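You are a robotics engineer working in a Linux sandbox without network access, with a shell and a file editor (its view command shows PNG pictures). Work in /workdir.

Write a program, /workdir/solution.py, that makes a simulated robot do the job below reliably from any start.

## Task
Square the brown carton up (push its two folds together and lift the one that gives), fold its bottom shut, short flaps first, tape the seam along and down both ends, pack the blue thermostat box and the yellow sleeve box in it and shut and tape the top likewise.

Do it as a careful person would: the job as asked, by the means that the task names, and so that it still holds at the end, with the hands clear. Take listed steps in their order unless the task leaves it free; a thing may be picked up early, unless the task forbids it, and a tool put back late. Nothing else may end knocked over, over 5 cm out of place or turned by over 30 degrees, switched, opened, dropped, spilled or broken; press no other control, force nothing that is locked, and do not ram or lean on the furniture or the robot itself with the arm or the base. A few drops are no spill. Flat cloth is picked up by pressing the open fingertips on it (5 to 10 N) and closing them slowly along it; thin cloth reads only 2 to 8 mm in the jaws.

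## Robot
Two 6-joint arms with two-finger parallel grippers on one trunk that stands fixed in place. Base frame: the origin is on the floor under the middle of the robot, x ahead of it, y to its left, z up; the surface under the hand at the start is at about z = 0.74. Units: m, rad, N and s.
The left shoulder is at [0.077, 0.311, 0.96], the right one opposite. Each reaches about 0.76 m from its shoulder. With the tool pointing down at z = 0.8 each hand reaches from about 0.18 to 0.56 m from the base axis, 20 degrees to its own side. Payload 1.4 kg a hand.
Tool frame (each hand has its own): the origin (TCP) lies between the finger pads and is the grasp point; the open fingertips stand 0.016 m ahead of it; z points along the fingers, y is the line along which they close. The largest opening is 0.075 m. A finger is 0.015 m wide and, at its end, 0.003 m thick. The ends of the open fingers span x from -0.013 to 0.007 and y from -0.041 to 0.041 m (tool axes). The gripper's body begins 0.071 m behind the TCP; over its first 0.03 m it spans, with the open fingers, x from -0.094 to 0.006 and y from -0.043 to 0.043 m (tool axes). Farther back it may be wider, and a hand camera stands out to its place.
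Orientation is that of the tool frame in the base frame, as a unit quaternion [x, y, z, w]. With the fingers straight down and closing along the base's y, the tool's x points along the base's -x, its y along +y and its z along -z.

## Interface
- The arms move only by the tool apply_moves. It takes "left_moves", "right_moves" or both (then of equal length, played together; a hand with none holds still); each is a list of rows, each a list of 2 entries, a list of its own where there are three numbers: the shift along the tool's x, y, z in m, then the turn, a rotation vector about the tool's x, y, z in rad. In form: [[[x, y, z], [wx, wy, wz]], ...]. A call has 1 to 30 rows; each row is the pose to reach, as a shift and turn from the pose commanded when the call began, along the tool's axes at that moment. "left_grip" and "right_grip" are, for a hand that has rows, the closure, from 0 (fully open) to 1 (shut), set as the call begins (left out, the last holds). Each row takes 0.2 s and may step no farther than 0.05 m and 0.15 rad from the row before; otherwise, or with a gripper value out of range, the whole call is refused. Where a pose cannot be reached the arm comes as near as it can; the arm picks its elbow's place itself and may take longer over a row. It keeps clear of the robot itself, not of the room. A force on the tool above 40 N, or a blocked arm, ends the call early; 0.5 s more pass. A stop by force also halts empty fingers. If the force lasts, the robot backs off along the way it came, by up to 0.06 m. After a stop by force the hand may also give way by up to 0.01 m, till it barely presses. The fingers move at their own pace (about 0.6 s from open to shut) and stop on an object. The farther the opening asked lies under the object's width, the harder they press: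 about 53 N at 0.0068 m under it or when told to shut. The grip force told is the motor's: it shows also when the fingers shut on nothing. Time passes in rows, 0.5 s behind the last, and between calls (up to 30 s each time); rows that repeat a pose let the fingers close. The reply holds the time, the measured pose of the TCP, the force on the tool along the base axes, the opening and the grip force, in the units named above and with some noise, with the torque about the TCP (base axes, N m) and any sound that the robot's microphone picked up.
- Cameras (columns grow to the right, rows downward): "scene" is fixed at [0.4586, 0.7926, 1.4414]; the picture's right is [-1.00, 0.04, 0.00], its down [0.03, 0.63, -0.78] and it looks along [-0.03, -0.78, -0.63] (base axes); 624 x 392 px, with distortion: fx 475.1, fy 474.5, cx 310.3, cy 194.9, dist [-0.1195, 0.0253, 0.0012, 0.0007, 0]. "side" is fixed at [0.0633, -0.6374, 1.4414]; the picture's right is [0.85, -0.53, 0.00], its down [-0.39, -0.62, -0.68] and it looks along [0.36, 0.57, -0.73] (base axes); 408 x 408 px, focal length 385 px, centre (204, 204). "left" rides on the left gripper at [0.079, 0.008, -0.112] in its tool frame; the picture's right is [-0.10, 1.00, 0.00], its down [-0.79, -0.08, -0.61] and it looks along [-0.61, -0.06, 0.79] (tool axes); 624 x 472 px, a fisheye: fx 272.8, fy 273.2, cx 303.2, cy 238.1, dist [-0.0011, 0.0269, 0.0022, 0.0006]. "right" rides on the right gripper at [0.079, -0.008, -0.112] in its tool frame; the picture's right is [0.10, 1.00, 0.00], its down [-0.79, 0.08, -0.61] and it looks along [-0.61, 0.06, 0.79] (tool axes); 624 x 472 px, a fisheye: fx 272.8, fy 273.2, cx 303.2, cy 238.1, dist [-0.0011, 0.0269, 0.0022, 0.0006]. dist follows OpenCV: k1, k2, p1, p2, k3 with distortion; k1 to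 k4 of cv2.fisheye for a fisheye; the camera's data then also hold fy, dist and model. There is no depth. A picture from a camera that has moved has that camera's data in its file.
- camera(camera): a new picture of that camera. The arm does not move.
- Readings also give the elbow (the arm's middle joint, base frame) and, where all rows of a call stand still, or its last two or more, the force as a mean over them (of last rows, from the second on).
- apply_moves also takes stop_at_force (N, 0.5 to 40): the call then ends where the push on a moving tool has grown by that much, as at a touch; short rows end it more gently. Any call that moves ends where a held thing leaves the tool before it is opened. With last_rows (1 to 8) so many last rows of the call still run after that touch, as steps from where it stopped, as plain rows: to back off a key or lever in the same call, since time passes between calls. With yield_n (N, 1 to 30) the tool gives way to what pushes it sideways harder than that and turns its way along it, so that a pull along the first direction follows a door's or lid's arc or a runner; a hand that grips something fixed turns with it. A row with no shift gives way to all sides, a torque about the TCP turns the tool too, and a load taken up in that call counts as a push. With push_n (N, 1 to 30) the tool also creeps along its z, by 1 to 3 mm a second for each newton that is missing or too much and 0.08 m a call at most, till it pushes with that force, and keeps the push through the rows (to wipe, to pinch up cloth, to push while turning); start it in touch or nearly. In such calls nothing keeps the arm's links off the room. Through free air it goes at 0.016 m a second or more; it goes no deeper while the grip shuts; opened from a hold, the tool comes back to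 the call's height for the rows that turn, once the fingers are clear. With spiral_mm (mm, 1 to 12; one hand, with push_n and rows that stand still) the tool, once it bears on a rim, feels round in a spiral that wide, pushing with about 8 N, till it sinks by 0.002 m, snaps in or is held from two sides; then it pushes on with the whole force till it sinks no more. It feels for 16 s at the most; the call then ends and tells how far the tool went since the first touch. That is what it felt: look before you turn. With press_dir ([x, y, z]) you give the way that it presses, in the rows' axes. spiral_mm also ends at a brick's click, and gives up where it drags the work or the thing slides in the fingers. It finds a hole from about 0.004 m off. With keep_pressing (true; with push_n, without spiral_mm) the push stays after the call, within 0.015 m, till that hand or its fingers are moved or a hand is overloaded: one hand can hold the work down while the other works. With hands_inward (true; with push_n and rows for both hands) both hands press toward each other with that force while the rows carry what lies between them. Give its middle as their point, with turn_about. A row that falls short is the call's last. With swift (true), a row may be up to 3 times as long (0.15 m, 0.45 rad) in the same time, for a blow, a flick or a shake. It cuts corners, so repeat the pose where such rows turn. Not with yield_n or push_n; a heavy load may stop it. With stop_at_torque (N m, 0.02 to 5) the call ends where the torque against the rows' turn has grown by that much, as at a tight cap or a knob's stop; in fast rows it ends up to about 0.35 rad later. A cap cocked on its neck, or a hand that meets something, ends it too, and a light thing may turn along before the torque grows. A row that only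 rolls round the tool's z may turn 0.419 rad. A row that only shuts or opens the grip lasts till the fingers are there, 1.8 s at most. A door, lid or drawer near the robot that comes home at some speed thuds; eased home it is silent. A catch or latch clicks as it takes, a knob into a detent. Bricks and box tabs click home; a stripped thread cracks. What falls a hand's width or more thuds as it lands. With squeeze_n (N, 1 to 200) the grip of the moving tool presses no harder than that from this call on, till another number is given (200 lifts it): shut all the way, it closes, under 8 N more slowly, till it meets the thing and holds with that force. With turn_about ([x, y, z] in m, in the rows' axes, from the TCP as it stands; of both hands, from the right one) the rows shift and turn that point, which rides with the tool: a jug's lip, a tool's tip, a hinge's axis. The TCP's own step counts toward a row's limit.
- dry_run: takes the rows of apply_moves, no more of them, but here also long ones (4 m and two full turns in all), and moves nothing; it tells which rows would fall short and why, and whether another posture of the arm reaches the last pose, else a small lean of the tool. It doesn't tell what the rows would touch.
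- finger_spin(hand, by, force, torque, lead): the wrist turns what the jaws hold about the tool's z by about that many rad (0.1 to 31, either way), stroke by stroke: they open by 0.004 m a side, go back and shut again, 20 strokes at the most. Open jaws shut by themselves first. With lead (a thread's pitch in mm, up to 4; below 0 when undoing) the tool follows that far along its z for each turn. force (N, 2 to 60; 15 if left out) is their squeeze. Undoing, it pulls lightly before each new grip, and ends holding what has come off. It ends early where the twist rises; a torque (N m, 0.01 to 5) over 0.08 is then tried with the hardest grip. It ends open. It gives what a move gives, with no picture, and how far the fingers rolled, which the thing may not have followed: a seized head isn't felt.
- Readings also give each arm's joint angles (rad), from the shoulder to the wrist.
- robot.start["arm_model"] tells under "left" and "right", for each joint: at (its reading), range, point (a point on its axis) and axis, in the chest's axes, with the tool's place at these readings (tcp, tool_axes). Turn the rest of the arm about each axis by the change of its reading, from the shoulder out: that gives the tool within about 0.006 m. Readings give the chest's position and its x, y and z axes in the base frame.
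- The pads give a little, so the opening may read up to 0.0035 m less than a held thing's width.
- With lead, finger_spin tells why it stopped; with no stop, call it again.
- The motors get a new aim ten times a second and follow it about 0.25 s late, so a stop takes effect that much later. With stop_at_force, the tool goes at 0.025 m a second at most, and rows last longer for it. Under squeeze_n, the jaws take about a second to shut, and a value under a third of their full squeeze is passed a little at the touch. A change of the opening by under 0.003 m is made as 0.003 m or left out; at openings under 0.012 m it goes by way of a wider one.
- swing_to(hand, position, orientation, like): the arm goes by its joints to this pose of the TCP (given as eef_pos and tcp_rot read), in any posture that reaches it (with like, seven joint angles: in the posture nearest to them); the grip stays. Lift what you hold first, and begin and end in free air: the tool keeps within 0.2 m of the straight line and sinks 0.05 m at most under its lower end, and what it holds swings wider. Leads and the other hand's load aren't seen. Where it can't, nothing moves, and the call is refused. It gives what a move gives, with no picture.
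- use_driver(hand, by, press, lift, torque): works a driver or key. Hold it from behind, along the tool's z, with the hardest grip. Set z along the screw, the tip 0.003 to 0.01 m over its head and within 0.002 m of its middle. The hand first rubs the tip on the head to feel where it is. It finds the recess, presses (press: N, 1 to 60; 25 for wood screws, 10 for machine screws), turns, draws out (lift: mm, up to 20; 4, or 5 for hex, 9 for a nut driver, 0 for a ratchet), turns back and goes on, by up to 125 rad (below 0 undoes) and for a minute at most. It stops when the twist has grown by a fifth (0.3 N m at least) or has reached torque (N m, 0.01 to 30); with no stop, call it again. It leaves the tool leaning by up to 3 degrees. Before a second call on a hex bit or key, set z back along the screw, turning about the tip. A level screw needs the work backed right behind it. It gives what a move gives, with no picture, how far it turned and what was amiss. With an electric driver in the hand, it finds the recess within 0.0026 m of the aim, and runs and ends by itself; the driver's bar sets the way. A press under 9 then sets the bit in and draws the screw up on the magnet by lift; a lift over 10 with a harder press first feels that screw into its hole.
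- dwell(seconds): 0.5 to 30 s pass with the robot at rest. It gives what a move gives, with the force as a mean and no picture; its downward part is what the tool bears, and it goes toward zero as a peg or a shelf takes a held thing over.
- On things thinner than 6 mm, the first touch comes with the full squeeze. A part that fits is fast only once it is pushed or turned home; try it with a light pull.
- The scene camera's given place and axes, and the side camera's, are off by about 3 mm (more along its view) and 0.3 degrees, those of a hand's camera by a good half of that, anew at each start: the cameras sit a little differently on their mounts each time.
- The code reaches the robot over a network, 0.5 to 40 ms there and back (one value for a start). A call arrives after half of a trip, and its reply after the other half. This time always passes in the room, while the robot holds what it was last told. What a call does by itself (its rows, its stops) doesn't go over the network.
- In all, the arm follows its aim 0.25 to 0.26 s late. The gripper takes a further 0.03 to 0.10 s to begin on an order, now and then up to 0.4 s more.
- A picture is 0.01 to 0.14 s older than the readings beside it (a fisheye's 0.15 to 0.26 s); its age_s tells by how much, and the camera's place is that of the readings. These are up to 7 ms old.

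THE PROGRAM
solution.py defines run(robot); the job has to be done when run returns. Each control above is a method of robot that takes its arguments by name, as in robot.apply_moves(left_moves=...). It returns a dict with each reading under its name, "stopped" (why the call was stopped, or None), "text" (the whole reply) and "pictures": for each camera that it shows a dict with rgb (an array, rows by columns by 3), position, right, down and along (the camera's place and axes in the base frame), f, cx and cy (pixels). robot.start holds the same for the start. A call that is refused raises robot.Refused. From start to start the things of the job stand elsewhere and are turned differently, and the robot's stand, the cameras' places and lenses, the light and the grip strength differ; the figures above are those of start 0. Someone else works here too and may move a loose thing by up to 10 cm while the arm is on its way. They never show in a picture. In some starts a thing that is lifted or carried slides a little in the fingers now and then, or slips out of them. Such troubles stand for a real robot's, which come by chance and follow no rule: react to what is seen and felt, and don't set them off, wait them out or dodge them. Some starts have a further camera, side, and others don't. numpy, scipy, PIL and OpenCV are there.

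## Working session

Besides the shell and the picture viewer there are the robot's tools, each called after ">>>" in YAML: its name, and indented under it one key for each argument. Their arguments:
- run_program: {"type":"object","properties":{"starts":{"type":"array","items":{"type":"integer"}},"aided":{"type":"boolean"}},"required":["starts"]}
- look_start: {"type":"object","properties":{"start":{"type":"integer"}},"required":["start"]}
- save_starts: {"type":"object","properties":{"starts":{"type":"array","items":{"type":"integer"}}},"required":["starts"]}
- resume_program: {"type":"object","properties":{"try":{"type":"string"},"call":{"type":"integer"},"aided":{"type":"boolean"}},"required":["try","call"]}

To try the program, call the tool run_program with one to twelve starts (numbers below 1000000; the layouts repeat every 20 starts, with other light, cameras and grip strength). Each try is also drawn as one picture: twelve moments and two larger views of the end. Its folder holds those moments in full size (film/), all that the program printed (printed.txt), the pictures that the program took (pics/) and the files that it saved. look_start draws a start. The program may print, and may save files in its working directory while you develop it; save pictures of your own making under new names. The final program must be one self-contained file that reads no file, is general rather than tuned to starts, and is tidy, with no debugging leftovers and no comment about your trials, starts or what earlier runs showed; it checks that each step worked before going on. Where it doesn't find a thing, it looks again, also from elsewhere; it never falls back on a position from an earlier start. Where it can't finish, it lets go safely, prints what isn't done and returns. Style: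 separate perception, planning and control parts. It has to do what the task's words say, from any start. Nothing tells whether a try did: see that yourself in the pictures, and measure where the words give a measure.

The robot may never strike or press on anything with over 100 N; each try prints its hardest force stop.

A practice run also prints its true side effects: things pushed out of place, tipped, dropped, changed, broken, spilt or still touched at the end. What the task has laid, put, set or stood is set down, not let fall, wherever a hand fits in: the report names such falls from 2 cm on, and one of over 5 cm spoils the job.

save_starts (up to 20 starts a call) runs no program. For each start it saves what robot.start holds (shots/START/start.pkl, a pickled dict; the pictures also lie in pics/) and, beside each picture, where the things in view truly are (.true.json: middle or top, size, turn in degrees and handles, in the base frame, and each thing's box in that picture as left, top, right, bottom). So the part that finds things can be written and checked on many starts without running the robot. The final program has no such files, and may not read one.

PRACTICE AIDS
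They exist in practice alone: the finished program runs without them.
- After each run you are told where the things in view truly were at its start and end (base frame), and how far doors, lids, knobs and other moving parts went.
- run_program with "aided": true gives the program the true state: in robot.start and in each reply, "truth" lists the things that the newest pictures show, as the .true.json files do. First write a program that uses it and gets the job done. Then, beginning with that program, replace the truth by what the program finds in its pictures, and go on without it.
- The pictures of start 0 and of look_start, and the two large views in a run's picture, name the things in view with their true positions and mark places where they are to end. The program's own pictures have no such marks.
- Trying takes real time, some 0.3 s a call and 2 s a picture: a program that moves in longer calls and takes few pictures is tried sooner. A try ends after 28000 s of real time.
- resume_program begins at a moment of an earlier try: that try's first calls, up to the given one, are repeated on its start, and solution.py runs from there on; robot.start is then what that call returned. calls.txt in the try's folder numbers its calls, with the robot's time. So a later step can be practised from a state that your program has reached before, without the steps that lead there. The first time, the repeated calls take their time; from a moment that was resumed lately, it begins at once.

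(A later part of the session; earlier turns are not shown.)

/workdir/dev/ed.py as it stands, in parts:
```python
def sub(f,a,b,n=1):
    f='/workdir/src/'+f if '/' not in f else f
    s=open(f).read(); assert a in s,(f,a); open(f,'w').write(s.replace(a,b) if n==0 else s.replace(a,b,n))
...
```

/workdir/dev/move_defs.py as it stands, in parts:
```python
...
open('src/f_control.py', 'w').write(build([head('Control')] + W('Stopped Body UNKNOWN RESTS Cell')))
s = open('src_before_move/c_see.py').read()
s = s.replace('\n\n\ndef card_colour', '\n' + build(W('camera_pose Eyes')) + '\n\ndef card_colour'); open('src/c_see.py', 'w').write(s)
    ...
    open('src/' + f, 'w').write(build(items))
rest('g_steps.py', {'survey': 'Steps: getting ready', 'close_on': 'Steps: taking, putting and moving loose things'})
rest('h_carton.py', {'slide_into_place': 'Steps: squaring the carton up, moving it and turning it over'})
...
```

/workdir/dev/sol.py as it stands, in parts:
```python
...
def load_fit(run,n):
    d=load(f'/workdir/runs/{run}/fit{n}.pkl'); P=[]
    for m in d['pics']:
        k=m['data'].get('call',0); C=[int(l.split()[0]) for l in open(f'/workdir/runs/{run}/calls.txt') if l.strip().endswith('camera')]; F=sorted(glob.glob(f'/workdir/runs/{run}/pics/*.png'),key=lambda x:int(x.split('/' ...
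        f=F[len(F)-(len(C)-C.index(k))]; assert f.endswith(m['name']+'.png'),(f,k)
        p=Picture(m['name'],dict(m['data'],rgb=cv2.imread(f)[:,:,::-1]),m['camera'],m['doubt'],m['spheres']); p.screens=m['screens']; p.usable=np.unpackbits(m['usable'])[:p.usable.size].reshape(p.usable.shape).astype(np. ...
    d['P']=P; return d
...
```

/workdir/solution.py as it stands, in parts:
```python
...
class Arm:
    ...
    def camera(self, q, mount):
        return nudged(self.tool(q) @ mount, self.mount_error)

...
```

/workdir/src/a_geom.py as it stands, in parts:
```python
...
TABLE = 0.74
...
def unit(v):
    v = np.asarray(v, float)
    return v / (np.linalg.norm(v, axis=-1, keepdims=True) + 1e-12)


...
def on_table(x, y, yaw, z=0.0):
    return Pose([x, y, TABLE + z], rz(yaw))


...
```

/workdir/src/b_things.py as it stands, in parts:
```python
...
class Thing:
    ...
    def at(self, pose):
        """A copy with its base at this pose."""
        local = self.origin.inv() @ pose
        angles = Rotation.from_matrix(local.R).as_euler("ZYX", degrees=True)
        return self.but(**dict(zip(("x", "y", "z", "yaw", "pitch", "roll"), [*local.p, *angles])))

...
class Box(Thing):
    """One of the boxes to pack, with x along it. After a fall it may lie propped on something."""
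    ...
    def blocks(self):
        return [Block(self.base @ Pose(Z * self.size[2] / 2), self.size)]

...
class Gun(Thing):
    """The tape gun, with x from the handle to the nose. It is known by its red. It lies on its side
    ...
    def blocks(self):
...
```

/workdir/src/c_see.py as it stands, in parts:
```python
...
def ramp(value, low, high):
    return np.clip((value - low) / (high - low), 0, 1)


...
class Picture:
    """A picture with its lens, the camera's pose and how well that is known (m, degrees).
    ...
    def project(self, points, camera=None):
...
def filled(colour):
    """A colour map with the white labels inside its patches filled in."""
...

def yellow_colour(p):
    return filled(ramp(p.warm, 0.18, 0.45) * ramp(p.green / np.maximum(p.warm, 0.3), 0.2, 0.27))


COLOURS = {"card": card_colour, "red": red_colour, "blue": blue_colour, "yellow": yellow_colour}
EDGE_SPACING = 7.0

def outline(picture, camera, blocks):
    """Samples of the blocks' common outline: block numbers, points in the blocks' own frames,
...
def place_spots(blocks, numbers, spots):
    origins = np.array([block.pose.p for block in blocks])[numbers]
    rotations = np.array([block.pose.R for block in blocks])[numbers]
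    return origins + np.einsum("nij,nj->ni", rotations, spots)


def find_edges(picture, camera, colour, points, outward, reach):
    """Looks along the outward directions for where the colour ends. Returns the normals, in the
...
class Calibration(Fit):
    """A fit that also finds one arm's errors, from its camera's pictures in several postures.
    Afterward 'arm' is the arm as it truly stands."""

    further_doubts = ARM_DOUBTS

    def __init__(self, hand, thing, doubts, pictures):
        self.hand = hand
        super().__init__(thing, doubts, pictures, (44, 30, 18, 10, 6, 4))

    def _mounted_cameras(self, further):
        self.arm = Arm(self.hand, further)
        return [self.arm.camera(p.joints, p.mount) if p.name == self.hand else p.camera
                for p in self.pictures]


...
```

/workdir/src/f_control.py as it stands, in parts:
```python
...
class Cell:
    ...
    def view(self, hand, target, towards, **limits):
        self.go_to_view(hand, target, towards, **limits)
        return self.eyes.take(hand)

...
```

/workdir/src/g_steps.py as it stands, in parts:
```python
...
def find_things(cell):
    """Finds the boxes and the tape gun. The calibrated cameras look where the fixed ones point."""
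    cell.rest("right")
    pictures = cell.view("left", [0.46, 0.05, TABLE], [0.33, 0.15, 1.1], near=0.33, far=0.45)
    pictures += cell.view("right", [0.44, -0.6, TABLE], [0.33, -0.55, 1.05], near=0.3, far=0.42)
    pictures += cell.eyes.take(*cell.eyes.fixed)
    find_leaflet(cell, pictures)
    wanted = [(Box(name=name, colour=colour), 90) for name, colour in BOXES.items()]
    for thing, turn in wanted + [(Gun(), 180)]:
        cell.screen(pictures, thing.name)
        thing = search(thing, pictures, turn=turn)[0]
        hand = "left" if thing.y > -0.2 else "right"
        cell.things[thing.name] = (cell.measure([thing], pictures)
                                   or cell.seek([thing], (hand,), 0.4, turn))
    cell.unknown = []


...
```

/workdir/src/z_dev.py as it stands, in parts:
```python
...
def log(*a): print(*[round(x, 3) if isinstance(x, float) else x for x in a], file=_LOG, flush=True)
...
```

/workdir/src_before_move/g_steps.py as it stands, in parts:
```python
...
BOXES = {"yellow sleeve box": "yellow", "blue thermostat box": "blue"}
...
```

View /workdir/v/a.png

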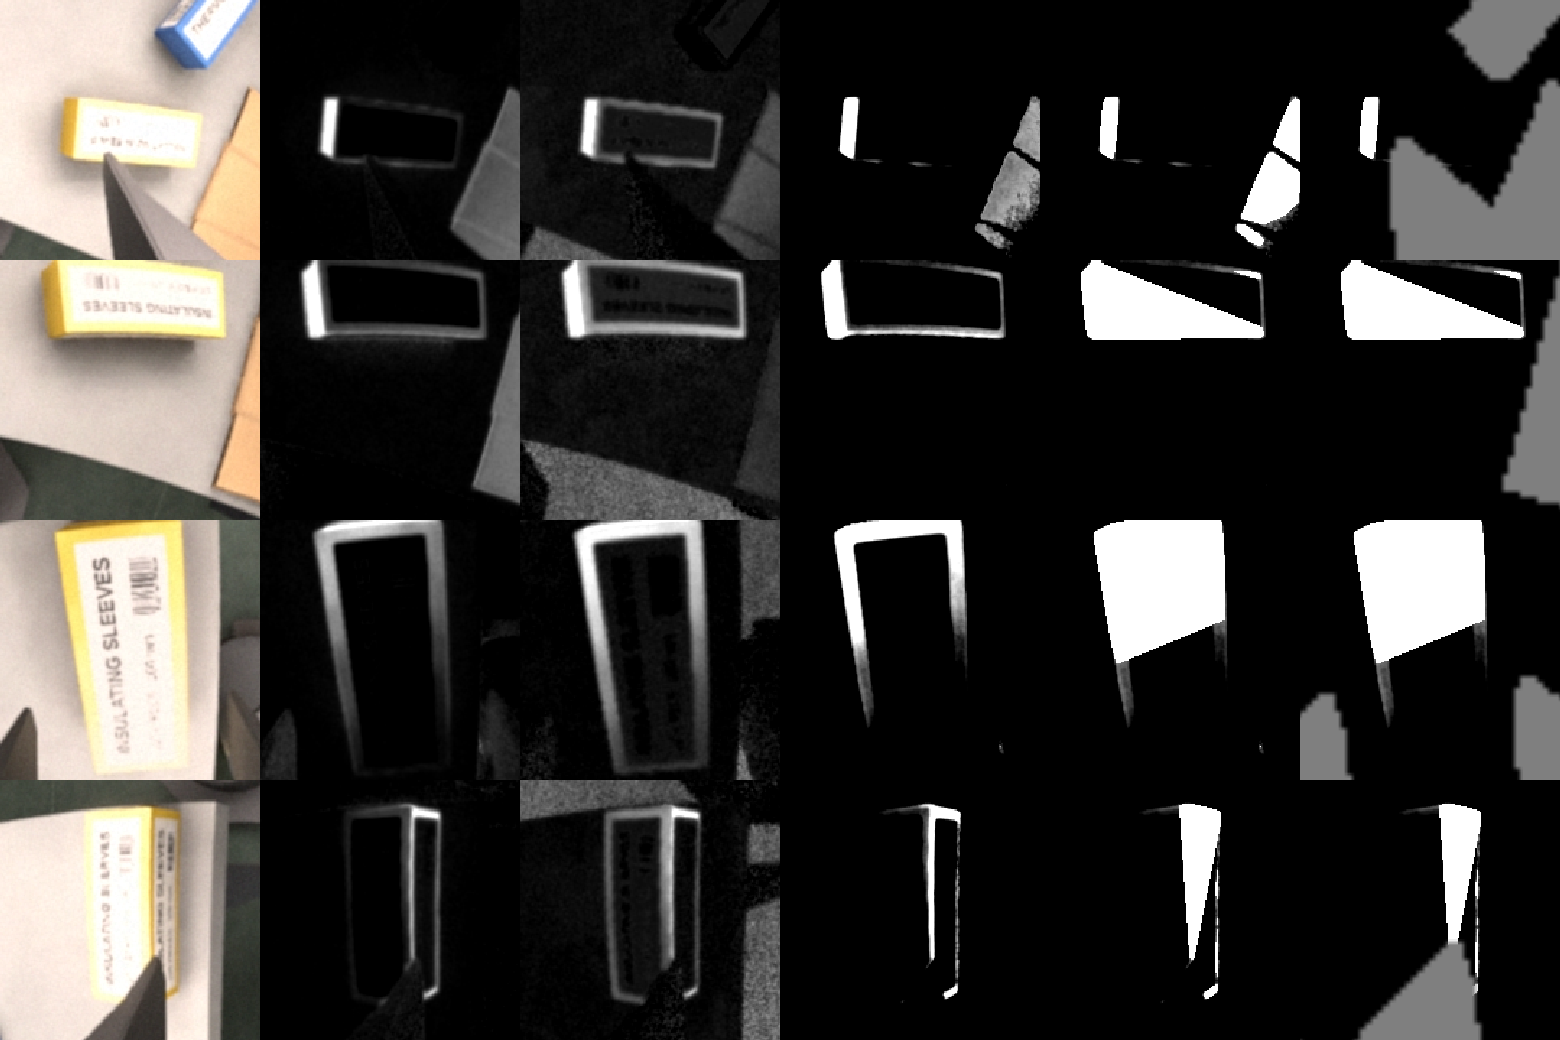

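```bash
cd /workdir && nproc; df -h . | tail -1; python3 - <<'EOF'
import glob,os,cv2,numpy as np
seen={}
for d in sorted(glob.glob('runs/0[7-9]*'),reverse=True):
    s=int(d.split('start')[1].split('_')[0]) if 'start' in d else None
    if s is None or s in seen: continue
    F=sorted(glob.glob(d+'/pics/0[0-4]*.png'))
    if len(F)<20: continue
    o={}
    for cam in ('left','right','scene'):
        ims=[cv2.imread(f)[::3,::3,::-1].astype(float) for f in F if f.endswith(cam+'.png')][1:]
        px=np.vstack([i.reshape(-1,3) for i in ims]); r,g,b=np.log(px.T+4); w=r-b; gr=g-(r+b)/2; l=px.max(1)
        m=(abs(w)<.25)&(abs(gr)<.06)&(abs(l-140)<100)
        o[cam]=((l>250).mean(),np.median(w[m]),np.median(gr[m]),np.median(l[l>8]))
    seen[s]=(d,o)
print(len(seen))
for cam in ('left','right','scene'):
    A=np.array([o[cam] for d,o in seen.values()]); print(cam,np.round(np.percentile(A,[0,5,50,95,100],axis=0).T,3).tolist())
    print('  ',[(d[5:],np.round(o[cam],2).tolist()) for d,o in sorted(seen.values(),key=lambda x:-x[1][cam][0])[:5]])
EOF
ls -d runs/0[89]*/log.txt | cut -c6-8 | uniq -c | tr '\n' ' '
```

```text
2
/dev/vda        252G   13G   69G  16% /
98
left [[0.0, 0.0, 0.012, 0.045, 0.072], [-0.141, -0.086, 0.017, 0.126, 0.144], [-0.032, -0.018, 0.003, 0.028, 0.035], [83.0, 101.0, 123.0, 143.0, 168.0]]
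   [('092_start1136', [0.07, 0.1, 0.02, 143.0]), ('093_start2003', [0.07, 0.03, 0.01, 151.0]), ('095_start2041', [0.07, -0.05, 0.0, 168.0]), ('097_start3023', [0.06, 0.13, -0.01, 148.0]), ('088_start1116', [0.05, -0.12, 0.01, 138.0])]
right [[0.0, 0.0, 0.008, 0.032, 0.062], [-0.129, -0.084, 0.019, 0.112, 0.147], [-0.022, -0.016, 0.005, 0.032, 0.051], [90.0, 97.7, 117.0, 145.0, 168.0]]
   [('089_start1129', [0.06, -0.06, -0.01, 168.0]), ('086_start8', [0.05, 0.14, 0.01, 139.0]), ('087_start1000', [0.05, 0.15, -0.01, 145.0]), ('075_start1', [0.04, 0.04, 0.04, 133.0]), ('092_start1134', [0.04, 0.08, 0.02, 140.0])]
scene [[0.0, 0.0, 0.024, 0.093, 0.115], [-0.171, -0.101, 0.006, 0.098, 0.157], [-0.026, -0.017, 0.002, 0.028, 0.043], [73.0, 79.0, 104.0, 124.3, 133.0]]
   [('086_start8', [0.11, -0.01, 0.02, 112.0]), ('093_start2003', [0.1, 0.02, 0.0, 114.0]), ('088_start1116', [0.1, -0.09, -0.0, 111.0]), ('096_start3021', [0.1, 0.09, 0.03, 98.0]), ('087_start1009', [0.09, -0.03, -0.02, 120.0])]
      1 080       4 081       1 082       1 083       1 084       1 085       7 086       8 088       8 089       1 090       1 091      12 092      12 094       6 095       3 097 
```

```bash
cd /workdir && cat > dev/expo.py <<'EOF'
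# offline: how well the colour maps give the outlines when the pictures are over- or underexposed
import random
def sample(colour, count, seed=0, runs='0[89]*'):
    items=[]
    key={'yellow':'yellow','blue':'blue t','red':'tape g','card':'carton'}[colour]
    for f in sorted(glob.glob(f'/workdir/runs/{runs}/log.txt')):
        run=f.split('/')[-2]
        if int(run[:3])<86 or run[:3] in('090','091'): continue
        for l in open(f):
            m=re.match(r'# \[\d+\] fit(\d+) '+key+r' q=([\d.]+)',l)
            if m and float(m[2])>.45: items.append((run,int(m[1])))
    random.Random(seed).shuffle(items); out=[]
    for run,n in items:
        try: d=load_fit(run,n)
        except Exception as e: continue
        B=d['thing'].blocks()
        for p,c in zip(d['P'],d['cameras']):
            nu,sp,ow=outline(p,c,B)
            if len(nu)>=12: out.append((run,n,p.name,p.data,p.camera,np.packbits(p.usable>.5),c,place_spots(B,nu,sp),ow))
        if len(out)>=count: break
    return out
def vary(s,gain):
    run,n,name,data,cam,us,c,pts,ow=s
    rgb=np.clip(data['rgb']*np.array(gain),0,255).round()
    p=Picture(name,dict(data,rgb=rgb),cam,(1,1),None); p.usable=np.unpackbits(us)[:p.usable.size].reshape(p.usable.shape).astype(np.float32); return p
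def score(s,p,fn):
    c,pts,ow=s[6:]; p.maps['x']=fn(p).astype(np.float32)
    planes,found=find_edges(p,c,'x',pts,ow,4); miss=(unit(pts-c.p)@c.R*planes).sum(1)*p.focal[0]
    return (found&(abs(miss)<2.5)).mean()
def table(S,fns,gains):
    R=np.array([[[score(s,p,fn) for fn in fns] for p in [vary(s,g) for g in gains]] for s in S])
    for i,g in enumerate(gains): print(g,' | '.join('mean %.3f <.55: %.3f'%(R[:,i,j].mean(),(R[:,i,j]<.55).mean()) for j in range(len(fns))))
    return R
GAINS=[1,1.12,(1.22,1.17,1.12),(1.12,1.17,1.22),1.3,.75]
EOF
(dev/sp <<'EOF'
exec(open('/workdir/dev/expo.py').read())
def plain(p): return ramp(p.warm, 0.18, 0.45) * ramp(p.green / np.maximum(p.warm, 0.3), 0.2, 0.27)
def y1(p): return filled(np.maximum(plain(p), ramp(p.green+p.warm/2,.06,.16)*ramp(p.rgb[...,1],228,244)))
def y2(p): return filled(np.maximum(plain(p), ramp(p.green,.05,.11)*ramp(p.rgb[...,:2].min(-1),228,244)))
def y3(p): return filled(np.maximum(plain(p), ramp(p.green-.2*np.maximum(p.warm,0),.03,.07)*ramp(p.rgb[...,:2].min(-1),215,240)))
S=sample('yellow',350); R=table(S,[yellow_colour,y1,y2,y3],GAINS)
for c in ('blue','red','card'):
    print(c); table(sample(c,200),[COLOURS[c]],GAINS)
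EOF
)
```

```text
1 mean 0.937 <.55: 0.026 | mean 0.949 <.55: 0.006 | mean 0.945 <.55: 0.009 | mean 0.946 <.55: 0.009
1.12 mean 0.926 <.55: 0.037 | mean 0.943 <.55: 0.023 | mean 0.941 <.55: 0.017 | mean 0.942 <.55: 0.014
(1.22, 1.17, 1.12) mean 0.912 <.55: 0.040 | mean 0.943 <.55: 0.017 | mean 0.941 <.55: 0.014 | mean 0.938 <.55: 0.017
(1.12, 1.17, 1.22) mean 0.922 <.55: 0.040 | mean 0.942 <.55: 0.017 | mean 0.934 <.55: 0.026 | mean 0.930 <.55: 0.031
1.3 mean 0.895 <.55: 0.063 | mean 0.938 <.55: 0.029 | mean 0.929 <.55: 0.031 | mean 0.924 <.55: 0.037
0.75 mean 0.936 <.55: 0.029 | mean 0.936 <.55: 0.029 | mean 0.936 <.55: 0.029 | mean 0.936 <.55: 0.029
blue
1 mean 0.973 <.55: 0.000
1.12 mean 0.970 <.55: 0.000
(1.22, 1.17, 1.12) mean 0.971 <.55: 0.000
(1.12, 1.17, 1.22) mean 0.970 <.55: 0.000
1.3 mean 0.970 <.55: 0.000
0.75 mean 0.970 <.55: 0.000
red
1 mean 0.958 <.55: 0.005
1.12 mean 0.958 <.55: 0.005
(1.22, 1.17, 1.12) mean 0.959 <.55: 0.005
(1.12, 1.17, 1.22) mean 0.958 <.55: 0.005
1.3 mean 0.958 <.55: 0.005
0.75 mean 0.958 <.55: 0.005
card
1 mean 0.932 <.55: 0.000
1.12 mean 0.931 <.55: 0.000
(1.22, 1.17, 1.12) mean 0.928 <.55: 0.005
(1.12, 1.17, 1.22) mean 0.930 <.55: 0.000
1.3 mean 0.924 <.55: 0.005
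0.75 mean 0.932 <.55: 0.000
```

```bash
cd /workdir && (dev/sp <<'EOF'
exec(open('/workdir/dev/expo.py').read())
def plain(p): return ramp(p.warm, 0.18, 0.45) * ramp(p.green / np.maximum(p.warm, 0.3), 0.2, 0.27)
def y1(p): return filled(np.maximum(plain(p), ramp(p.green+p.warm/2,.06,.16)*ramp(p.rgb[...,1],228,244)))
def y2(p): return filled(np.maximum(plain(p), ramp(p.green+p.warm/2,.04,.12)*ramp(p.rgb[...,1],228,244)))
def y3(p): return filled(np.maximum(plain(p), ramp(p.green+p.warm/2,.06,.16)*ramp(p.rgb[...,1],200,220)*ramp(p.green-.15*p.warm,0,.02)))
def y4(p): return filled(np.maximum(plain(p), ramp(p.green+p.warm/2,.04,.12)*ramp(p.rgb[...,1],215,235)*ramp(p.green-.15*p.warm,0,.02)))
S=sample('yellow',1500,1); R=table(S,[yellow_colour,y1,y2,y3,y4],[1,1.15]); print(len(S))
R=R[:,0]; print('worse',[(R[:,j]<R[:,0]-.1).sum() for j in range(5)],'better',[(R[:,j]>R[:,0]+.1).sum() for j in range(5)])
I=list(np.argsort(R[:,1])[:10])+list(np.argsort(R[:,1]-R[:,0])[:5]); ims=[]
for i in I:
    s=S[i]; p=vary(s,1); uv=p.project(s[7],s[6]); m=uv.mean(0); r=max(np.ptp(uv,axis=0).max()*.8,30); M=np.array([[130/r,0,130-m[0]*130/r],[0,130/r,130-m[1]*130/r]])
    a=cv2.warpAffine(np.ascontiguousarray(s[3]['rgb'][...,::-1]),M,(260,260)); b=cv2.cvtColor(cv2.warpAffine((y1(p)*255).astype(np.uint8),M,(260,260)),8)
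    for u in uv@M[:,:2].T+M[:,2]: cv2.circle(b,tuple(int(x) for x in u),1,(0,0,255))
    cv2.putText(a,f'{s[0][9:]} f{s[1]} {s[2][:2]} '+' '.join('%d'%(x*10) for x in R[i]),(2,14),0,.45,(0,0,255),1); ims.append(np.hstack([a,b]))
cv2.imwrite('/workdir/v/a.png',np.vstack([np.hstack(ims[i:i+3]) for i in range(0,15,3)]))
EOF
)
```

```text
1 mean 0.937 <.55: 0.025 | mean 0.950 <.55: 0.004 | mean 0.951 <.55: 0.004 | mean 0.951 <.55: 0.006 | mean 0.951 <.55: 0.006
1.15 mean 0.924 <.55: 0.033 | mean 0.943 <.55: 0.018 | mean 0.944 <.55: 0.014 | mean 0.945 <.55: 0.012 | mean 0.945 <.55: 0.016
510
worse [0, 2, 2, 2, 2] better [0, 21, 23, 24, 24]
```

View /workdir/v/a.png

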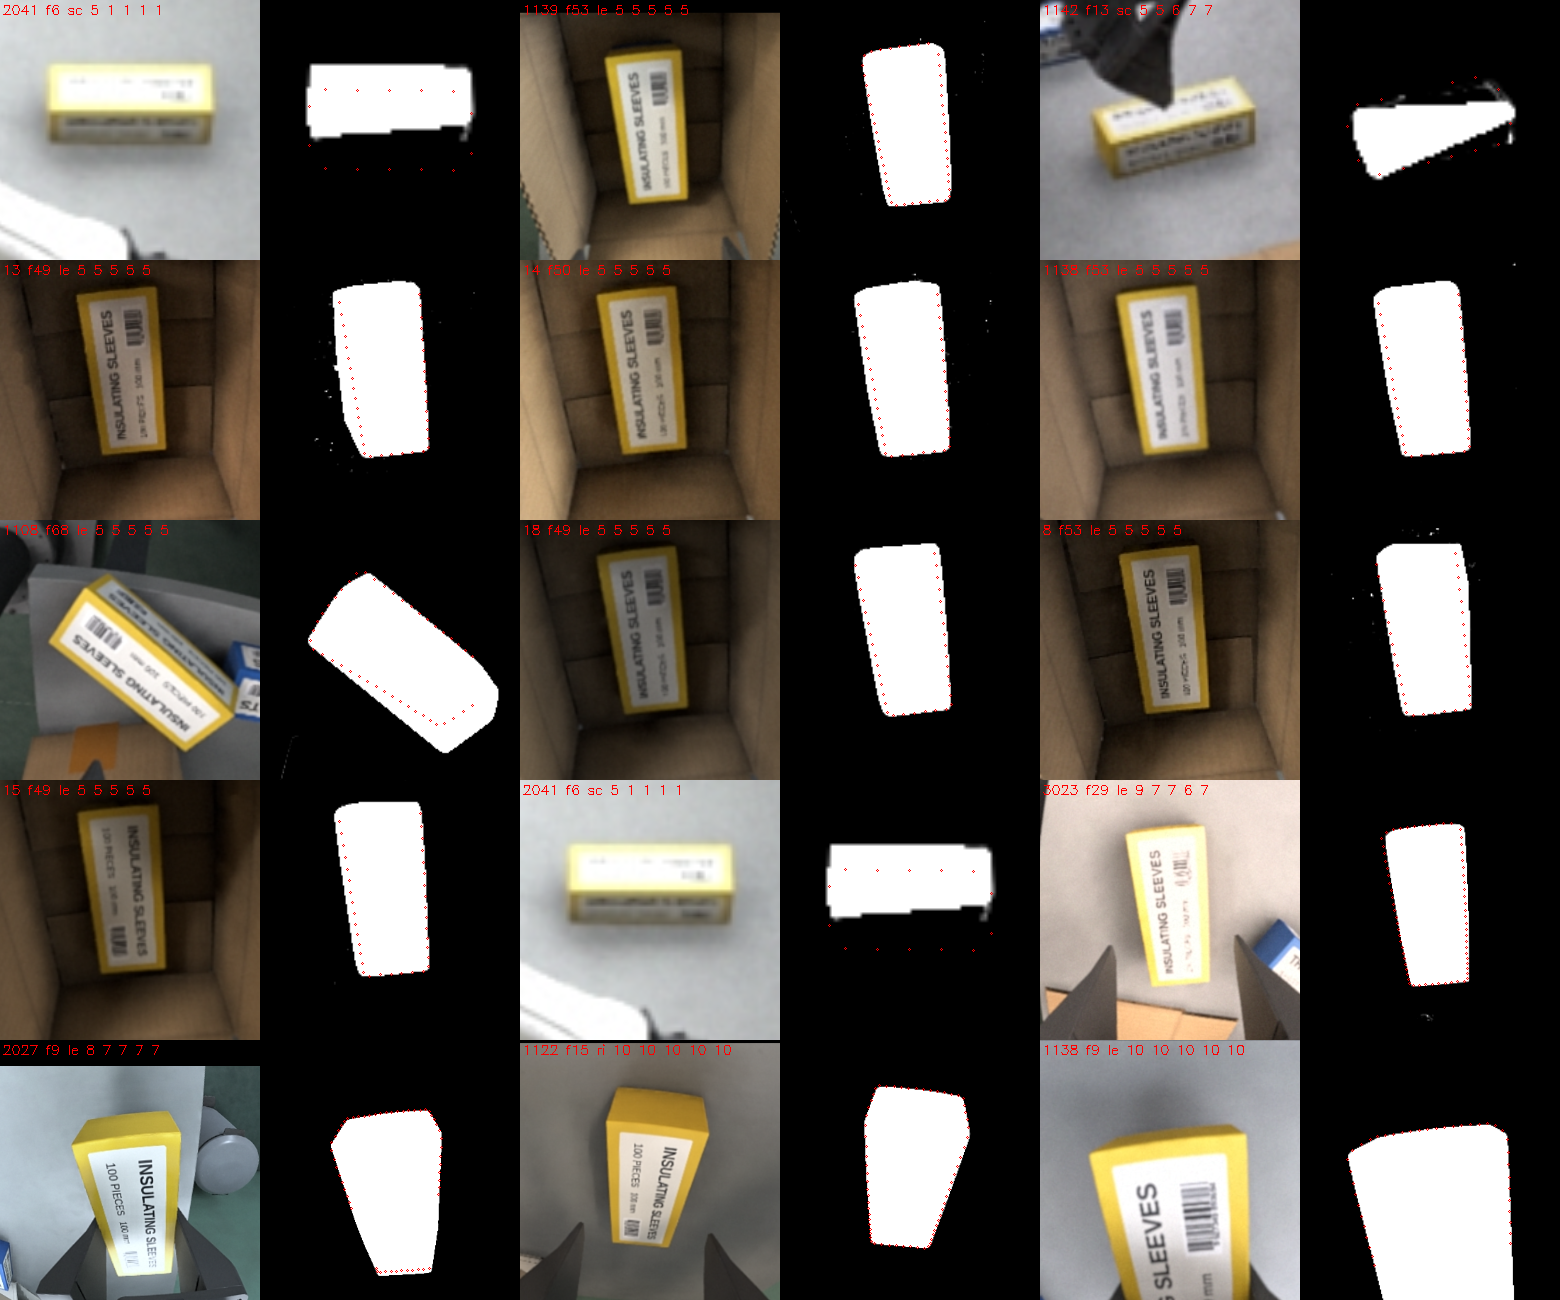

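```bash
cd /workdir && python3 - <<'EOF'
exec(open('dev/ed.py').read())
sub('c_see.py','''def yellow_colour(p):
    return filled(ramp(p.warm, 0.18, 0.45) * ramp(p.green / np.maximum(p.warm, 0.3), 0.2, 0.27))
''','''def yellow_colour(p):
    """Where the picture is overexposed, only a slight lack of blue tells yellow from white."""
    plain = ramp(p.warm, 0.18, 0.45) * ramp(p.green / np.maximum(p.warm, 0.3), 0.2, 0.27)
    bleached = ramp(p.rgb[..., 1], 228, 244) * ramp(p.green + p.warm / 2, 0.05, 0.14)
    return filled(np.maximum(plain, bleached))
''')
sub('g_steps.py','''    pictures = cell.view("left", [0.46, 0.05, TABLE], [0.33, 0.15, 1.1], near=0.33, far=0.45)
    pictures += cell.view("right", [0.44, -0.6, TABLE], [0.33, -0.55, 1.05], near=0.3, far=0.42)
''','''    left_half, right_half = on_table(0.46, 0.05, 0), on_table(0.44, -0.6, 0)
    pictures = cell.view("left", left_half.p, [0.33, 0.15, 1.1], near=0.33, far=0.45)
    pictures += cell.view("right", right_half.p, [0.33, -0.55, 1.05], near=0.3, far=0.42)
''')
sub('g_steps.py','''    wanted = [(Box(name=name, colour=colour), 90) for name, colour in BOXES.items()]
    for thing, turn in wanted + [(Gun(), 180)]:''','''    wanted = [(Box(name=name, colour=colour).at(left_half), 90) for name, colour in BOXES.items()]
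    for thing, turn in wanted + [(Gun().at(right_half), 180)]:''')
EOF
grep -n -A3 "^def on_table" src/*.py; sed -n 92,130p runs/096_start3019/calls.txt | sed 's/ s apply_moves/A/;s/ s camera/c/' | tr '\n' ';'; echo; echo;  sed -n 92,124p runs/096_start3014/calls.txt | sed 's/ s apply_moves/A/;s/ s camera/c/' | tr '\n' ';'; echo; echo; sed -n 40,66p runs/096_start3017/calls.txt | sed 's/ s apply_moves/A/;s/ s camera/c/' | tr '\n' ';'; echo; echo; sed -n 148,222p runs/096_start3017/calls.txt | sed 's/ s apply_moves/A/;s/ s camera/c/' | tr '\n' ';'; echo; tail -22 runs/097_start3019/log.txt | cut -c1-220; sed -n '/^class Folds/,/^def plan_standing_up/p' src/d_plan.py
```

```text
src/a_geom.py:142:def on_table(x, y, yaw, z=0.0):
src/a_geom.py-143-    return Pose([x, y, TABLE + z], rz(yaw))
src/a_geom.py-144-
src/a_geom.py-145-
92 148.1c;93 150.9A;94 153.7A;95 155.3A;96 155.3c;97 155.4c;98 155.4c;99 157.0A;100 158.6A;101 158.6c;102 158.7c;103 158.8c;104 160.1A;105 165.4A;106 166.4A;107 167.4A;108 168.9A;109 169.9A;110 171.2A;111 176.4A;112 179.2A;113 179.2c;114 179.3c;115 179.3c;116 183.4A;117 186.4A;118 186.4c;119 186.5c;120 186.6c;121 187.8A;122 194.4A;123 198.2A;124 203.5A;125 203.6c;126 203.6c;127 203.7c;128 213.0A;129 213.0c;130 213.1c;

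92 160.5A;93 163.2A;94 164.7A;95 164.8c;96 164.8c;97 164.9c;98 166.5A;99 168.3A;100 168.4c;101 168.4c;102 168.5c;103 169.7A;104 176.4A;105 180.3A;106 185.7A;107 185.7c;108 185.8c;109 185.8c;110 195.0A;111 197.4A;112 197.4c;113 197.4c;114 199.7A;115 202.0A;116 208.6A;117 209.9A;118 210.8A;119 215.2A;120 215.2c;121 215.3c;122 215.3c;123 219.7A;124 222.5A;

40 73.5c;41 73.6c;42 77.1A;43 78.0A;44 79.0A;45 80.3A;46 81.7A;47 81.7c;48 81.7c;49 82.9A;50 83.8A;51 88.6A;52 95.1A;53 95.8A;54 95.9c;55 95.9c;56 99.9A;57 103.2A;58 104.7A;59 108.1A;60 108.1c;61 110.3A;62 111.2A;63 113.2A;64 114.9A;65 114.9c;66 114.9c;

148 257.6A;149 261.8A;150 261.8c;151 261.8c;152 261.9c;153 264.9A;154 266.5A;155 266.5c;156 266.5c;157 266.6c;158 268.3A;159 269.7A;160 269.7c;161 269.7c;162 269.8c;163 272.2A;164 273.1A;165 275.3A;166 277.4A;167 280.3A;168 282.5A;169 285.4A;170 287.5A;171 290.5A;172 292.4A;173 296.5A;174 298.1A;175 299.6A;176 299.6c;177 299.6c;178 299.7c;179 302.7A;180 305.5A;181 307.0A;182 307.0c;183 307.1c;184 307.1c;185 308.7A;186 310.0A;187 310.0c;188 310.1c;189 310.1c;190 311.4A;191 314.9A;192 315.8A;193 316.8A;194 318.1A;195 319.4A;196 324.6A;197 326.9A;198 326.9c;199 327.0c;200 327.0c;201 332.4A;202 335.2A;203 335.2c;204 335.2c;205 335.3c;206 336.5A;207 342.9A;208 346.8A;209 352.1A;210 352.2c;211 352.2c;212 352.2c;213 361.0A;214 361.0c;215 361.0c;216 363.5A;217 365.6A;218 372.1A;219 373.4A;220 374.4A;221 378.7A;222 378.8c;
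 [99] t=158 l [0.468 0.021 0.748] e[-2. -5.  8.] 2.3d F[ 4. -1.  1.] w0.000 r [ 0.369 -0.357  0.76 ] e[ 1.  3. -3.] 0.7d F[ 1. -3. -3.] w0.000
 [100] t=160 l [0.465 0.019 0.748] e[3. 5. 5.] 0.7d F[-1. 11.  7.] w0.000 r [ 0.369 -0.349  0.76 ] e[  0. -13. -10.] 4.7d F[ -3. -12.   1.] w0.000
@@ lack 0.831
 [101] t=164 l [0.465 0.019 0.749] e[5. 9. 3.] 1.3d F[ 6. 11.  6.] w0.000 r [ 0.377 -0.318  0.846] e[ -1. -15. -13.] 5.6d F[ -3. -14.   6.] w0.000
T [102] half [0.443, -0.095, 0.743] -105.0 0 lw=38 rw=38
-0.002
# [105] fit19 carton q=0.88 sc40/40 le62/70 ri66/81 x=0.426 y=-0.152 yaw=-15 wall=37 sd3.2  n[-2  1 -1] f[-2  2 -1] l[-2  1 -2] r[-2  1  0] | lw=38
 [106] t=167 l [0.466 0.021 0.748] e[0. 1. 9.] 1.4d F[5. 4. 5.] w0.000 r [ 0.406 -0.218  0.906] e[0. 0. 1.] 1.0d F[ 3. -4.  2.] w0.000
 [107] t=170 l [0.467 0.022 0.747] e[-1. -3. 10.] 2.2d F[-4.  4.  6.] w0.000 r [ 0.377 -0.324  0.841] e[-0.  1.  0.] 0.4d F[-2.  2.  4.] w0.000
 [108] t=172 l [0.477 0.046 0.768] e[-2. -0. -1.] 0.4d F[ 0.  0. -2.] w0.000 r [ 0.368 -0.36   0.862] e[ 1.  3. -3.] 0.8d F[ 0.  0. -2.] w0.000
# [111] fit20 carton q=0.96 sc43/43 le71/78 ri77/77 x=0.427 y=-0.156 yaw=-16 wall=30 sd2.0  n[-1  2  0] f[-1  3  0] l[ 0  2 -1] r[-1  2  0] | lw=30
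 [112] t=173 l [0.48  0.046 0.772] e[-1. -0. -1.] 0.2d F[-1. -0. -2.] w0.000
 [113] t=175 r [ 0.37  -0.356  0.83 ] e[ 1.  1. -1.] 0.6d F[-1. -0.  3.] w0.000
# [116] fit21 carton q=0.95 sc42/42 le70/76 ri89/93 x=0.427 y=-0.155 yaw=-15 wall=30 sd2.1  n[-1  3  0] f[-1  4  0] l[ 0  3 -1] r[0 3 0] | lw=30
 [117] t=176 r [ 0.37  -0.355  0.829] e[ 0.  2. -1.] 0.6d F[ 1. -2. -0.] w0.030
 [118] t=183 l [0.476 0.035 0.748] e[4. 6. 9.] 1.2d F[ 5. 10.  8.] w0.000 r [ 0.432 -0.141  0.894] e[4. 5. 6.] 2.4d F[-1. -1.  4.] w0.031
T [119] 110 [0.456, -0.081, 0.743] -107.0 1 lw=108 rw=108
 [120] t=187 r [ 0.443 -0.098  0.866] e[2. 4. 4.] 1.3d F[-4. -2.  3.] w0.031 l [0.488 0.084 0.774] e[-1.  2. -2.] 1.0d F[-2.  0. -2.] w0.000
T [121] far [0.449, -0.092, 0.742] -107.0 0 lw=133 rw=133
 [122] t=193 l [0.498 0.12  0.832] e[-2. -0.  0.] 0.7d F[ 1. -0. -2.] w0.000 r [ 0.382 -0.296  0.916] e[-1.  1. -0.] 0.7d F[ 2. -0. -1.] w0.031
# [125] fit22 carton q=0.93 sc46/46 le78/88 ri82/88 x=0.441 y=-0.118 yaw=-17 wall=66 sd1.8  n[1 2 0] f[1 2 0] l[1 2 0] r[1 2 0] | lw=66
== step 6 stand_bottom_up at call 125 t=193 real=166
```

```bash
cd /workdir && cat > dev/probe_text.py <<'EOF'
def run(robot):
    print('\n'.join(l for l in robot.start['text'].split('\n') if not l.startswith(('chest','left_elbow','right_elbow','left_tcp','right_tcp')) and 'ruly' not in l and 'truth' not in l)[:1100])
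    for c in ('scene','left','right'): robot.camera(camera=c)
    raise SystemExit('probe only')
EOF
cp dev/probe_text.py solution.py; grep -n "class Folds" src/*.py; sed -n '/^class Folds/,/^def plan_standing_up/p' src/e_ways.py
```

```text
src/e_ways.py:164:class Folds:
class Folds:
    """The poses in which the edges of the fingertips bear right on the lying carton's two folds.
    Only there does a squeeze open it. 'lag' is how much higher each hand feels the table."""

    def __init__(self, carton):
        self.front = carton.base @ Pose(Y * (WIDTH * cos(carton.wall) + LENGTH) / 2)
        self.lag = dict.fromkeys(HANDS, 0.0)

    def edge(self, hand, spot, force):
        R = self.front.R @ frame(heading(-80, 37) if hand == "left" else heading(85, 45), -X)
        tip = self.front.raised(self.lag[hand]) @ spot - 0.003 * R[:, 1] * np.sign(R[2, 1])
        return pressing(tip, R, self.front.R @ force)

    @staticmethod
    def chord(wall):
        return np.array([0, -LENGTH - WIDTH * cos(wall), CARD + WIDTH * sin(wall)])

    def left(self, push=0.0, out=0.0, down=0.0):
        return self.edge("left", [0, out, 0.0048], [0, -push, -down])

    def right(self, wall, push=0.0, out=0.0):
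        chord = self.chord(wall)
        return self.edge("right", chord - out * Y, -push * unit(chord))

    def squeezing(self, walls, push):
        return {"left": [self.left(0.8 * push, down=3)],
                "right": [self.right(wall, push) for wall in walls]}

    def astride(self, wall, push=0.0, out=0.0):
        """The right hand's half-open jaws astride the raised fold, with a tip on either wall."""
        dip, opening = max(45, wall / 2), OPEN * (1 - AJAR)
        R, depth = self.front.R @ frame(heading(85, dip), -X), opening * cos(dip)
        inward = depth / np.tan(max(wall, dip) * DEG) + opening * sin(dip) / 2
        tips = self.front @ (self.chord(wall) + [0, inward - out, (CARD - depth) / 2])
        return pressing(tips, R, push * R[:, 2])

    def outside(self, wall, pose):
        """How far a pose of the right hand is outside the fold of a carton that is open so far."""
        return (pose.p - self.right(wall).p) @ self.front.R @ unit(self.chord(wall))


def plan_opening(_cell, carton):
    folds = Folds(carton)
    return {"left": folds.left(out=0.025).raised(0.04),
            "right": folds.right(carton.wall, out=0.025).raised(0.035)}, folds


def plan_creasing_walls(_cell, carton):
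    folds = Folds(carton)
    return {"left": folds.left(out=0.025).raised(0.02),
            "right": folds.astride(carton.wall, out=0.06).raised(0.01)}, folds


STANDING_PLACES = [Carton(x=0.345, y=-0.08, yaw=9), Carton(x=0.345, y=-0.1, yaw=6)]
EDGE_GRIPS = [Pose([0, along, 0.06], rx(skew) @ frame(-Z, side * Y))
              for skew, along, side in product((30, 15, 0, 45), (0.035, 0), (-1, 1))]


def tipping(carton, goal, first_bend, grip):
    """The right hand's poses that take the lying carton by its upper flap and stand it up."""
    edge = np.array([-WIDTH * sin(carton.wall) / 2 - CARD, 0, -HEIGHT / 2 - FLAP])
    hinge = carton.pose.inv() @ carton.hinge("far")
    poses = []
    for angle, bend in zip((0, 20, 45, 60, 75, 90), (first_bend, first_bend - 17, 0, 0, -3, -5)):
        share = min(angle / 60, 1)
        R = rz(carton.yaw + share * (goal.yaw - carton.yaw)) @ ry(angle - 90)
        foot = (1 - share) * (carton.pose @ edge) + share * (goal.pose @ edge)
        poses.append(Pose(foot - R @ edge, R) @ hinge @ Pose(R=ry(bend)) @ grip)
    low = poses[0].raised(0.012 - 0.06 * sin(first_bend))
    return [low.shifted(-0.04 * carton.base.R[:, 0]), low] + poses


def plan_standing_up(cell, carton):
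```

>>> resume_program:
  try: "096_start3019"
  call: 105

```text
start 3019: the program crashed; ended at 166 s after 3 calls; force stops 1, the hardest at 40 N; side effects: carton right is still touched; carton back is still touched; carton left is still touched; picture: runs/098_start3019/film.png
truly, at the start (base frame, m): brown carton middle [0.4, -0.152, 0.742], turned -87.0 degrees; blue thermostat box middle [0.406, 0.105, 0.76], turned -89.0 degrees; brown carton inside top [0.356, -0.154, 0.818], turned -87.0 degrees; yellow sleeve box middle [0.52, 0.207, 0.76], turned -124.0 degrees; brown carton front bottom flap middle [0.312, -0.157, 0.742], turned to 0.0 degrees (shut 90.0, open 0.0); brown carton left bottom flap middle [0.314, -0.127, 0.748], turned to 0.0 degrees (shut 90.0, open 0.0); brown carton left wall middle [0.399, -0.122, 0.748], turned to 2.0 degrees (shut 90.0, open 0.0); brown carton back bottom flap middle [0.32, -0.306, 0.751], turned to 0.0 degrees (shut 90.0, open 0.0); brown carton back wall middle [0.408, -0.302, 0.751], turned to 178.0 degrees (shut 90.0, open 0.0); brown carton front top flap middle [0.489, -0.147, 0.742], turned to 0.0 degrees (shut 90.0, open 0.0); brown carton left top flap middle [0.484, -0.118, 0.748], turned to 0.0 degrees (shut 90.0, open 0.0); brown carton back top flap middle [0.497, -0.297, 0.751], turned to 0.0 degrees (shut 90.0, open 0.0); red tape gun middle [0.515, -0.572, 0.769], turned 17.0 degrees; leaflet middle [0.773, -0.123, 0.873], turned -98.0 degrees
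truly, at the end (base frame, m): brown carton middle [0.459, -0.081, 0.743], turned -109.0 degrees; blue thermostat box middle [0.335, 0.202, 0.76], turned 0.0 degrees; brown carton inside top [0.416, -0.067, 0.819], turned -109.0 degrees; yellow sleeve box middle [0.495, 0.202, 0.76], turned -180.0 degrees; brown carton left wall middle [0.486, 0.002, 0.818], turned to 75.5 degrees (shut 90.0, open 0.0); brown carton right wall middle [0.418, -0.2, 0.816], turned to 75.5 degrees (shut 90.0, open 0.0); brown carton left bottom flap middle [0.406, 0.029, 0.817], turned to 0.0 degrees (shut 90.0, open 0.0); brown carton back wall middle [0.445, -0.117, 0.892], turned to 104.5 degrees (shut 90.0, open 0.0); brown carton right bottom flap middle [0.337, -0.173, 0.815], turned to 0.1 degrees (shut 90.0, open 0.0); brown carton right top flap middle [0.498, -0.227, 0.817], turned to 0.0 degrees (shut 90.0, open 0.0); brown carton left top flap middle [0.567, -0.025, 0.819], turned to 0.0 degrees (shut 90.0, open 0.0); brown carton back bottom flap middle [0.361, -0.088, 0.891], turned to 0.0 degrees (shut 90.0, open 0.0); brown carton back top flap middle [0.529, -0.145, 0.892], turned to 0.0 degrees (shut 90.0, open 0.0); brown carton front bottom flap middle [0.375, -0.053, 0.742], turned to 1.0 degrees (shut 90.0, open 0.0); brown carton front top flap middle [0.543, -0.11, 0.744], turned to 0.0 degrees (shut 90.0, open 0.0); leaflet middle [0.773, -0.123, 0.873], turned -98.0 degrees
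truly, parts that move: brown carton front bottom flap turns from 90 (shut) to 0 (open) degrees: 0 at the start, 0 to 1 on the way, 1 at the end; brown carton left bottom flap turns from 90 (shut) to 0 (open) degrees: 0 at the start, 0 to 0 on the way, 0 at the end; brown carton left wall turns from 90 (shut) to 0 (open) degrees: 2 at the start, 2 to 87.5 on the way, 75.5 at the end; brown carton back bottom flap turns from 90 (shut) to 0 (open) degrees: 0 at the start, 0 to 0 on the way, 0 at the end; brown carton back wall turns from 90 (shut) to 0 (open) degrees: 178 at the start, 92.5 to 178 on the way, 104.5 at the end; brown carton front top flap turns from 90 (shut) to 0 (open) degrees: 0 at the start, 0 to 0 on the way, 0 at the end; brown carton left top flap turns from 90 (shut) to 0 (open) degrees: 0 at the start, 0 to 0 on the way, 0 at the end; brown carton back top flap turns from 90 (shut) to 0 (open) degrees: 0 at the start, 0 to 0 on the way, 0 at the end
clock: 165.4
left_eef_pos: [0.4841, 0.0343, 0.7508]
left_wrist_force: [2.6, 3.8, 1.9]
left_moment: [0.08, 0.01, -0.02]
left_gripper_width: 0.0
left_grasp_force: 40.8
left_joint angles: [0.29, 1.211, 0.0, 1.108, 0.607, 0.698, 0.209]
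right_eef_pos: [0.404, -0.2147, 0.9009]
right_wrist_force: [2.4, -4.3, 6.1]
right_moment: [0.06, 0.07, -0.06]
right_gripper_width: 0.0312
right_grasp_force: 11.3
right_joint angles: [-0.115, 0.274, 0.0, 2.051, 0.487, 0.82, 0.34]
left joints allow a turn about the tool's z of: [2.269, -1.92]
right joints allow a turn about the tool's z of: [1.745, -2.443]
stops so far: 1, the hardest at 40 N
stopped in row 25 (right hand): the force on the tool passed its limit at 40 N (the readings are from after the stop); the commanded pose is now the measured one
probe only
```

>>> resume_program:
  try: "096_start3017"
  call: 191

```text
start 3017: the program crashed; ended at 315 s after 3 calls; force stops 1, the hardest at 44 N; side effects: carton right is still touched; carton back is still touched; carton left is still touched; picture: runs/099_start3017/film.png
truly, at the start (base frame, m): brown carton middle [0.445, -0.255, 0.742], turned -90.0 degrees; blue thermostat box middle [0.609, -0.119, 0.76], turned -86.0 degrees; brown carton inside top [0.4, -0.255, 0.818], turned -90.0 degrees; yellow sleeve box middle [0.482, 0.125, 0.76], turned -111.0 degrees; brown carton left bottom flap middle [0.36, -0.225, 0.748], turned to 0.0 degrees (shut 90.0, open 0.0); brown carton front bottom flap middle [0.356, -0.255, 0.742], turned to 0.0 degrees (shut 90.0, open 0.0); brown carton left wall middle [0.445, -0.225, 0.748], turned to 2.0 degrees (shut 90.0, open 0.0); brown carton back bottom flap middle [0.356, -0.405, 0.751], turned to 0.0 degrees (shut 90.0, open 0.0); brown carton back wall middle [0.445, -0.405, 0.751], turned to 178.0 degrees (shut 90.0, open 0.0); brown carton left top flap middle [0.53, -0.225, 0.748], turned to 0.0 degrees (shut 90.0, open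 0.0); brown carton front top flap middle [0.534, -0.255, 0.742], turned to 0.0 degrees (shut 90.0, open 0.0); brown carton back top flap middle [0.534, -0.405, 0.751], turned to 0.0 degrees (shut 90.0, open 0.0)
truly, at the end (base frame, m): brown carton middle [0.449, -0.072, 0.742], turned -103.0 degrees; blue thermostat box middle [0.326, 0.203, 0.76], turned -1.0 degrees; brown carton inside top [0.406, -0.062, 0.818], turned -103.0 degrees; yellow sleeve box middle [0.488, 0.202, 0.76], turned 180.0 degrees; brown carton left wall middle [0.46, -0.027, 0.79], turned to 37.0 degrees (shut 90.0, open 0.0); brown carton right wall middle [0.41, -0.234, 0.787], turned to 37.0 degrees (shut 90.0, open 0.0); brown carton left bottom flap middle [0.377, -0.007, 0.79], turned to 0.0 degrees (shut 90.0, open 0.0); brown carton left top flap middle [0.542, -0.047, 0.79], turned to -0.0 degrees (shut 90.0, open 0.0); brown carton back wall middle [0.421, -0.188, 0.836], turned to 143.0 degrees (shut 90.0, open 0.0); brown carton right bottom flap middle [0.328, -0.214, 0.787], turned to -0.0 degrees (shut 90.0, open 0.0); brown carton right top flap middle [0.493, -0.253, 0.787], turned to -0.1 degrees (shut 90.0, open 0.0); brown carton front bottom flap middle [0.363, -0.051, 0.742], turned to 1.1 degrees (shut 90.0, open 0.0); brown carton front top flap middle [0.535, -0.093, 0.742], turned to 1.0 degrees (shut 90.0, open 0.0); brown carton back bottom flap middle [0.335, -0.168, 0.836], turned to 0.0 degrees (shut 90.0, open 0.0); brown carton back top flap middle [0.508, -0.209, 0.836], turned to -0.0 degrees (shut 90.0, open 0.0); red tape gun middle [0.484, -0.691, 0.769], turned 10.0 degrees
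truly, parts that move: brown carton left bottom flap turns from 90 (shut) to 0 (open) degrees: 0 at the start, 0 to 0 on the way, 0 at the end; brown carton front bottom flap turns from 90 (shut) to 0 (open) degrees: 0 at the start, 0 to 1.2 on the way, 1.1 at the end; brown carton left wall turns from 90 (shut) to 0 (open) degrees: 2 at the start, 2 to 88.8 on the way, 37 at the end; brown carton back bottom flap turns from 90 (shut) to 0 (open) degrees: 0 at the start, 0 to 0 on the way, 0 at the end; brown carton back wall turns from 90 (shut) to 0 (open) degrees: 178 at the start, 91.2 to 178 on the way, 143 at the end; brown carton left top flap turns from 90 (shut) to 0 (open) degrees: 0 at the start, 0 to 0 on the way, -0 at the end; brown carton front top flap turns from 90 (shut) to 0 (open) degrees: 0 at the start, 0 to 1.1 on the way, 1 at the end; brown carton back top flap turns from 90 (shut) to 0 (open) degrees: 0 at the start, 0 to 0 on the way, -0 at the end
clock: 314.9
left_eef_pos: [0.4727, 0.0346, 0.7607]
left_wrist_force: [1.1, 5.2, 2.2]
left_moment: [-0.08, -0.03, -0.04]
left_gripper_width: 0.0
left_grasp_force: 45.7
left_joint angles: [0.283, 1.157, 0.0, 1.22, 0.538, 0.646, 0.26]
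right_eef_pos: [0.3896, -0.3122, 0.835]
right_wrist_force: [-0.4, -4.9, 4.6]
right_moment: [0.03, 0.07, -0.01]
right_gripper_width: 0.0298
right_grasp_force: 0.0
right_joint angles: [-0.25, 0.424, 0.0, 1.962, 0.644, 1.122, -0.068]
left joints allow a turn about the tool's z of: [2.269, -1.745]
right joints allow a turn about the tool's z of: [2.094, -2.094]
stops so far: 1, the hardest at 44 N
stopped in row 16 (right hand): the force on the tool passed its limit at 44 N (the readings are from after the stop); the commanded pose is now the measured one
probe only
```

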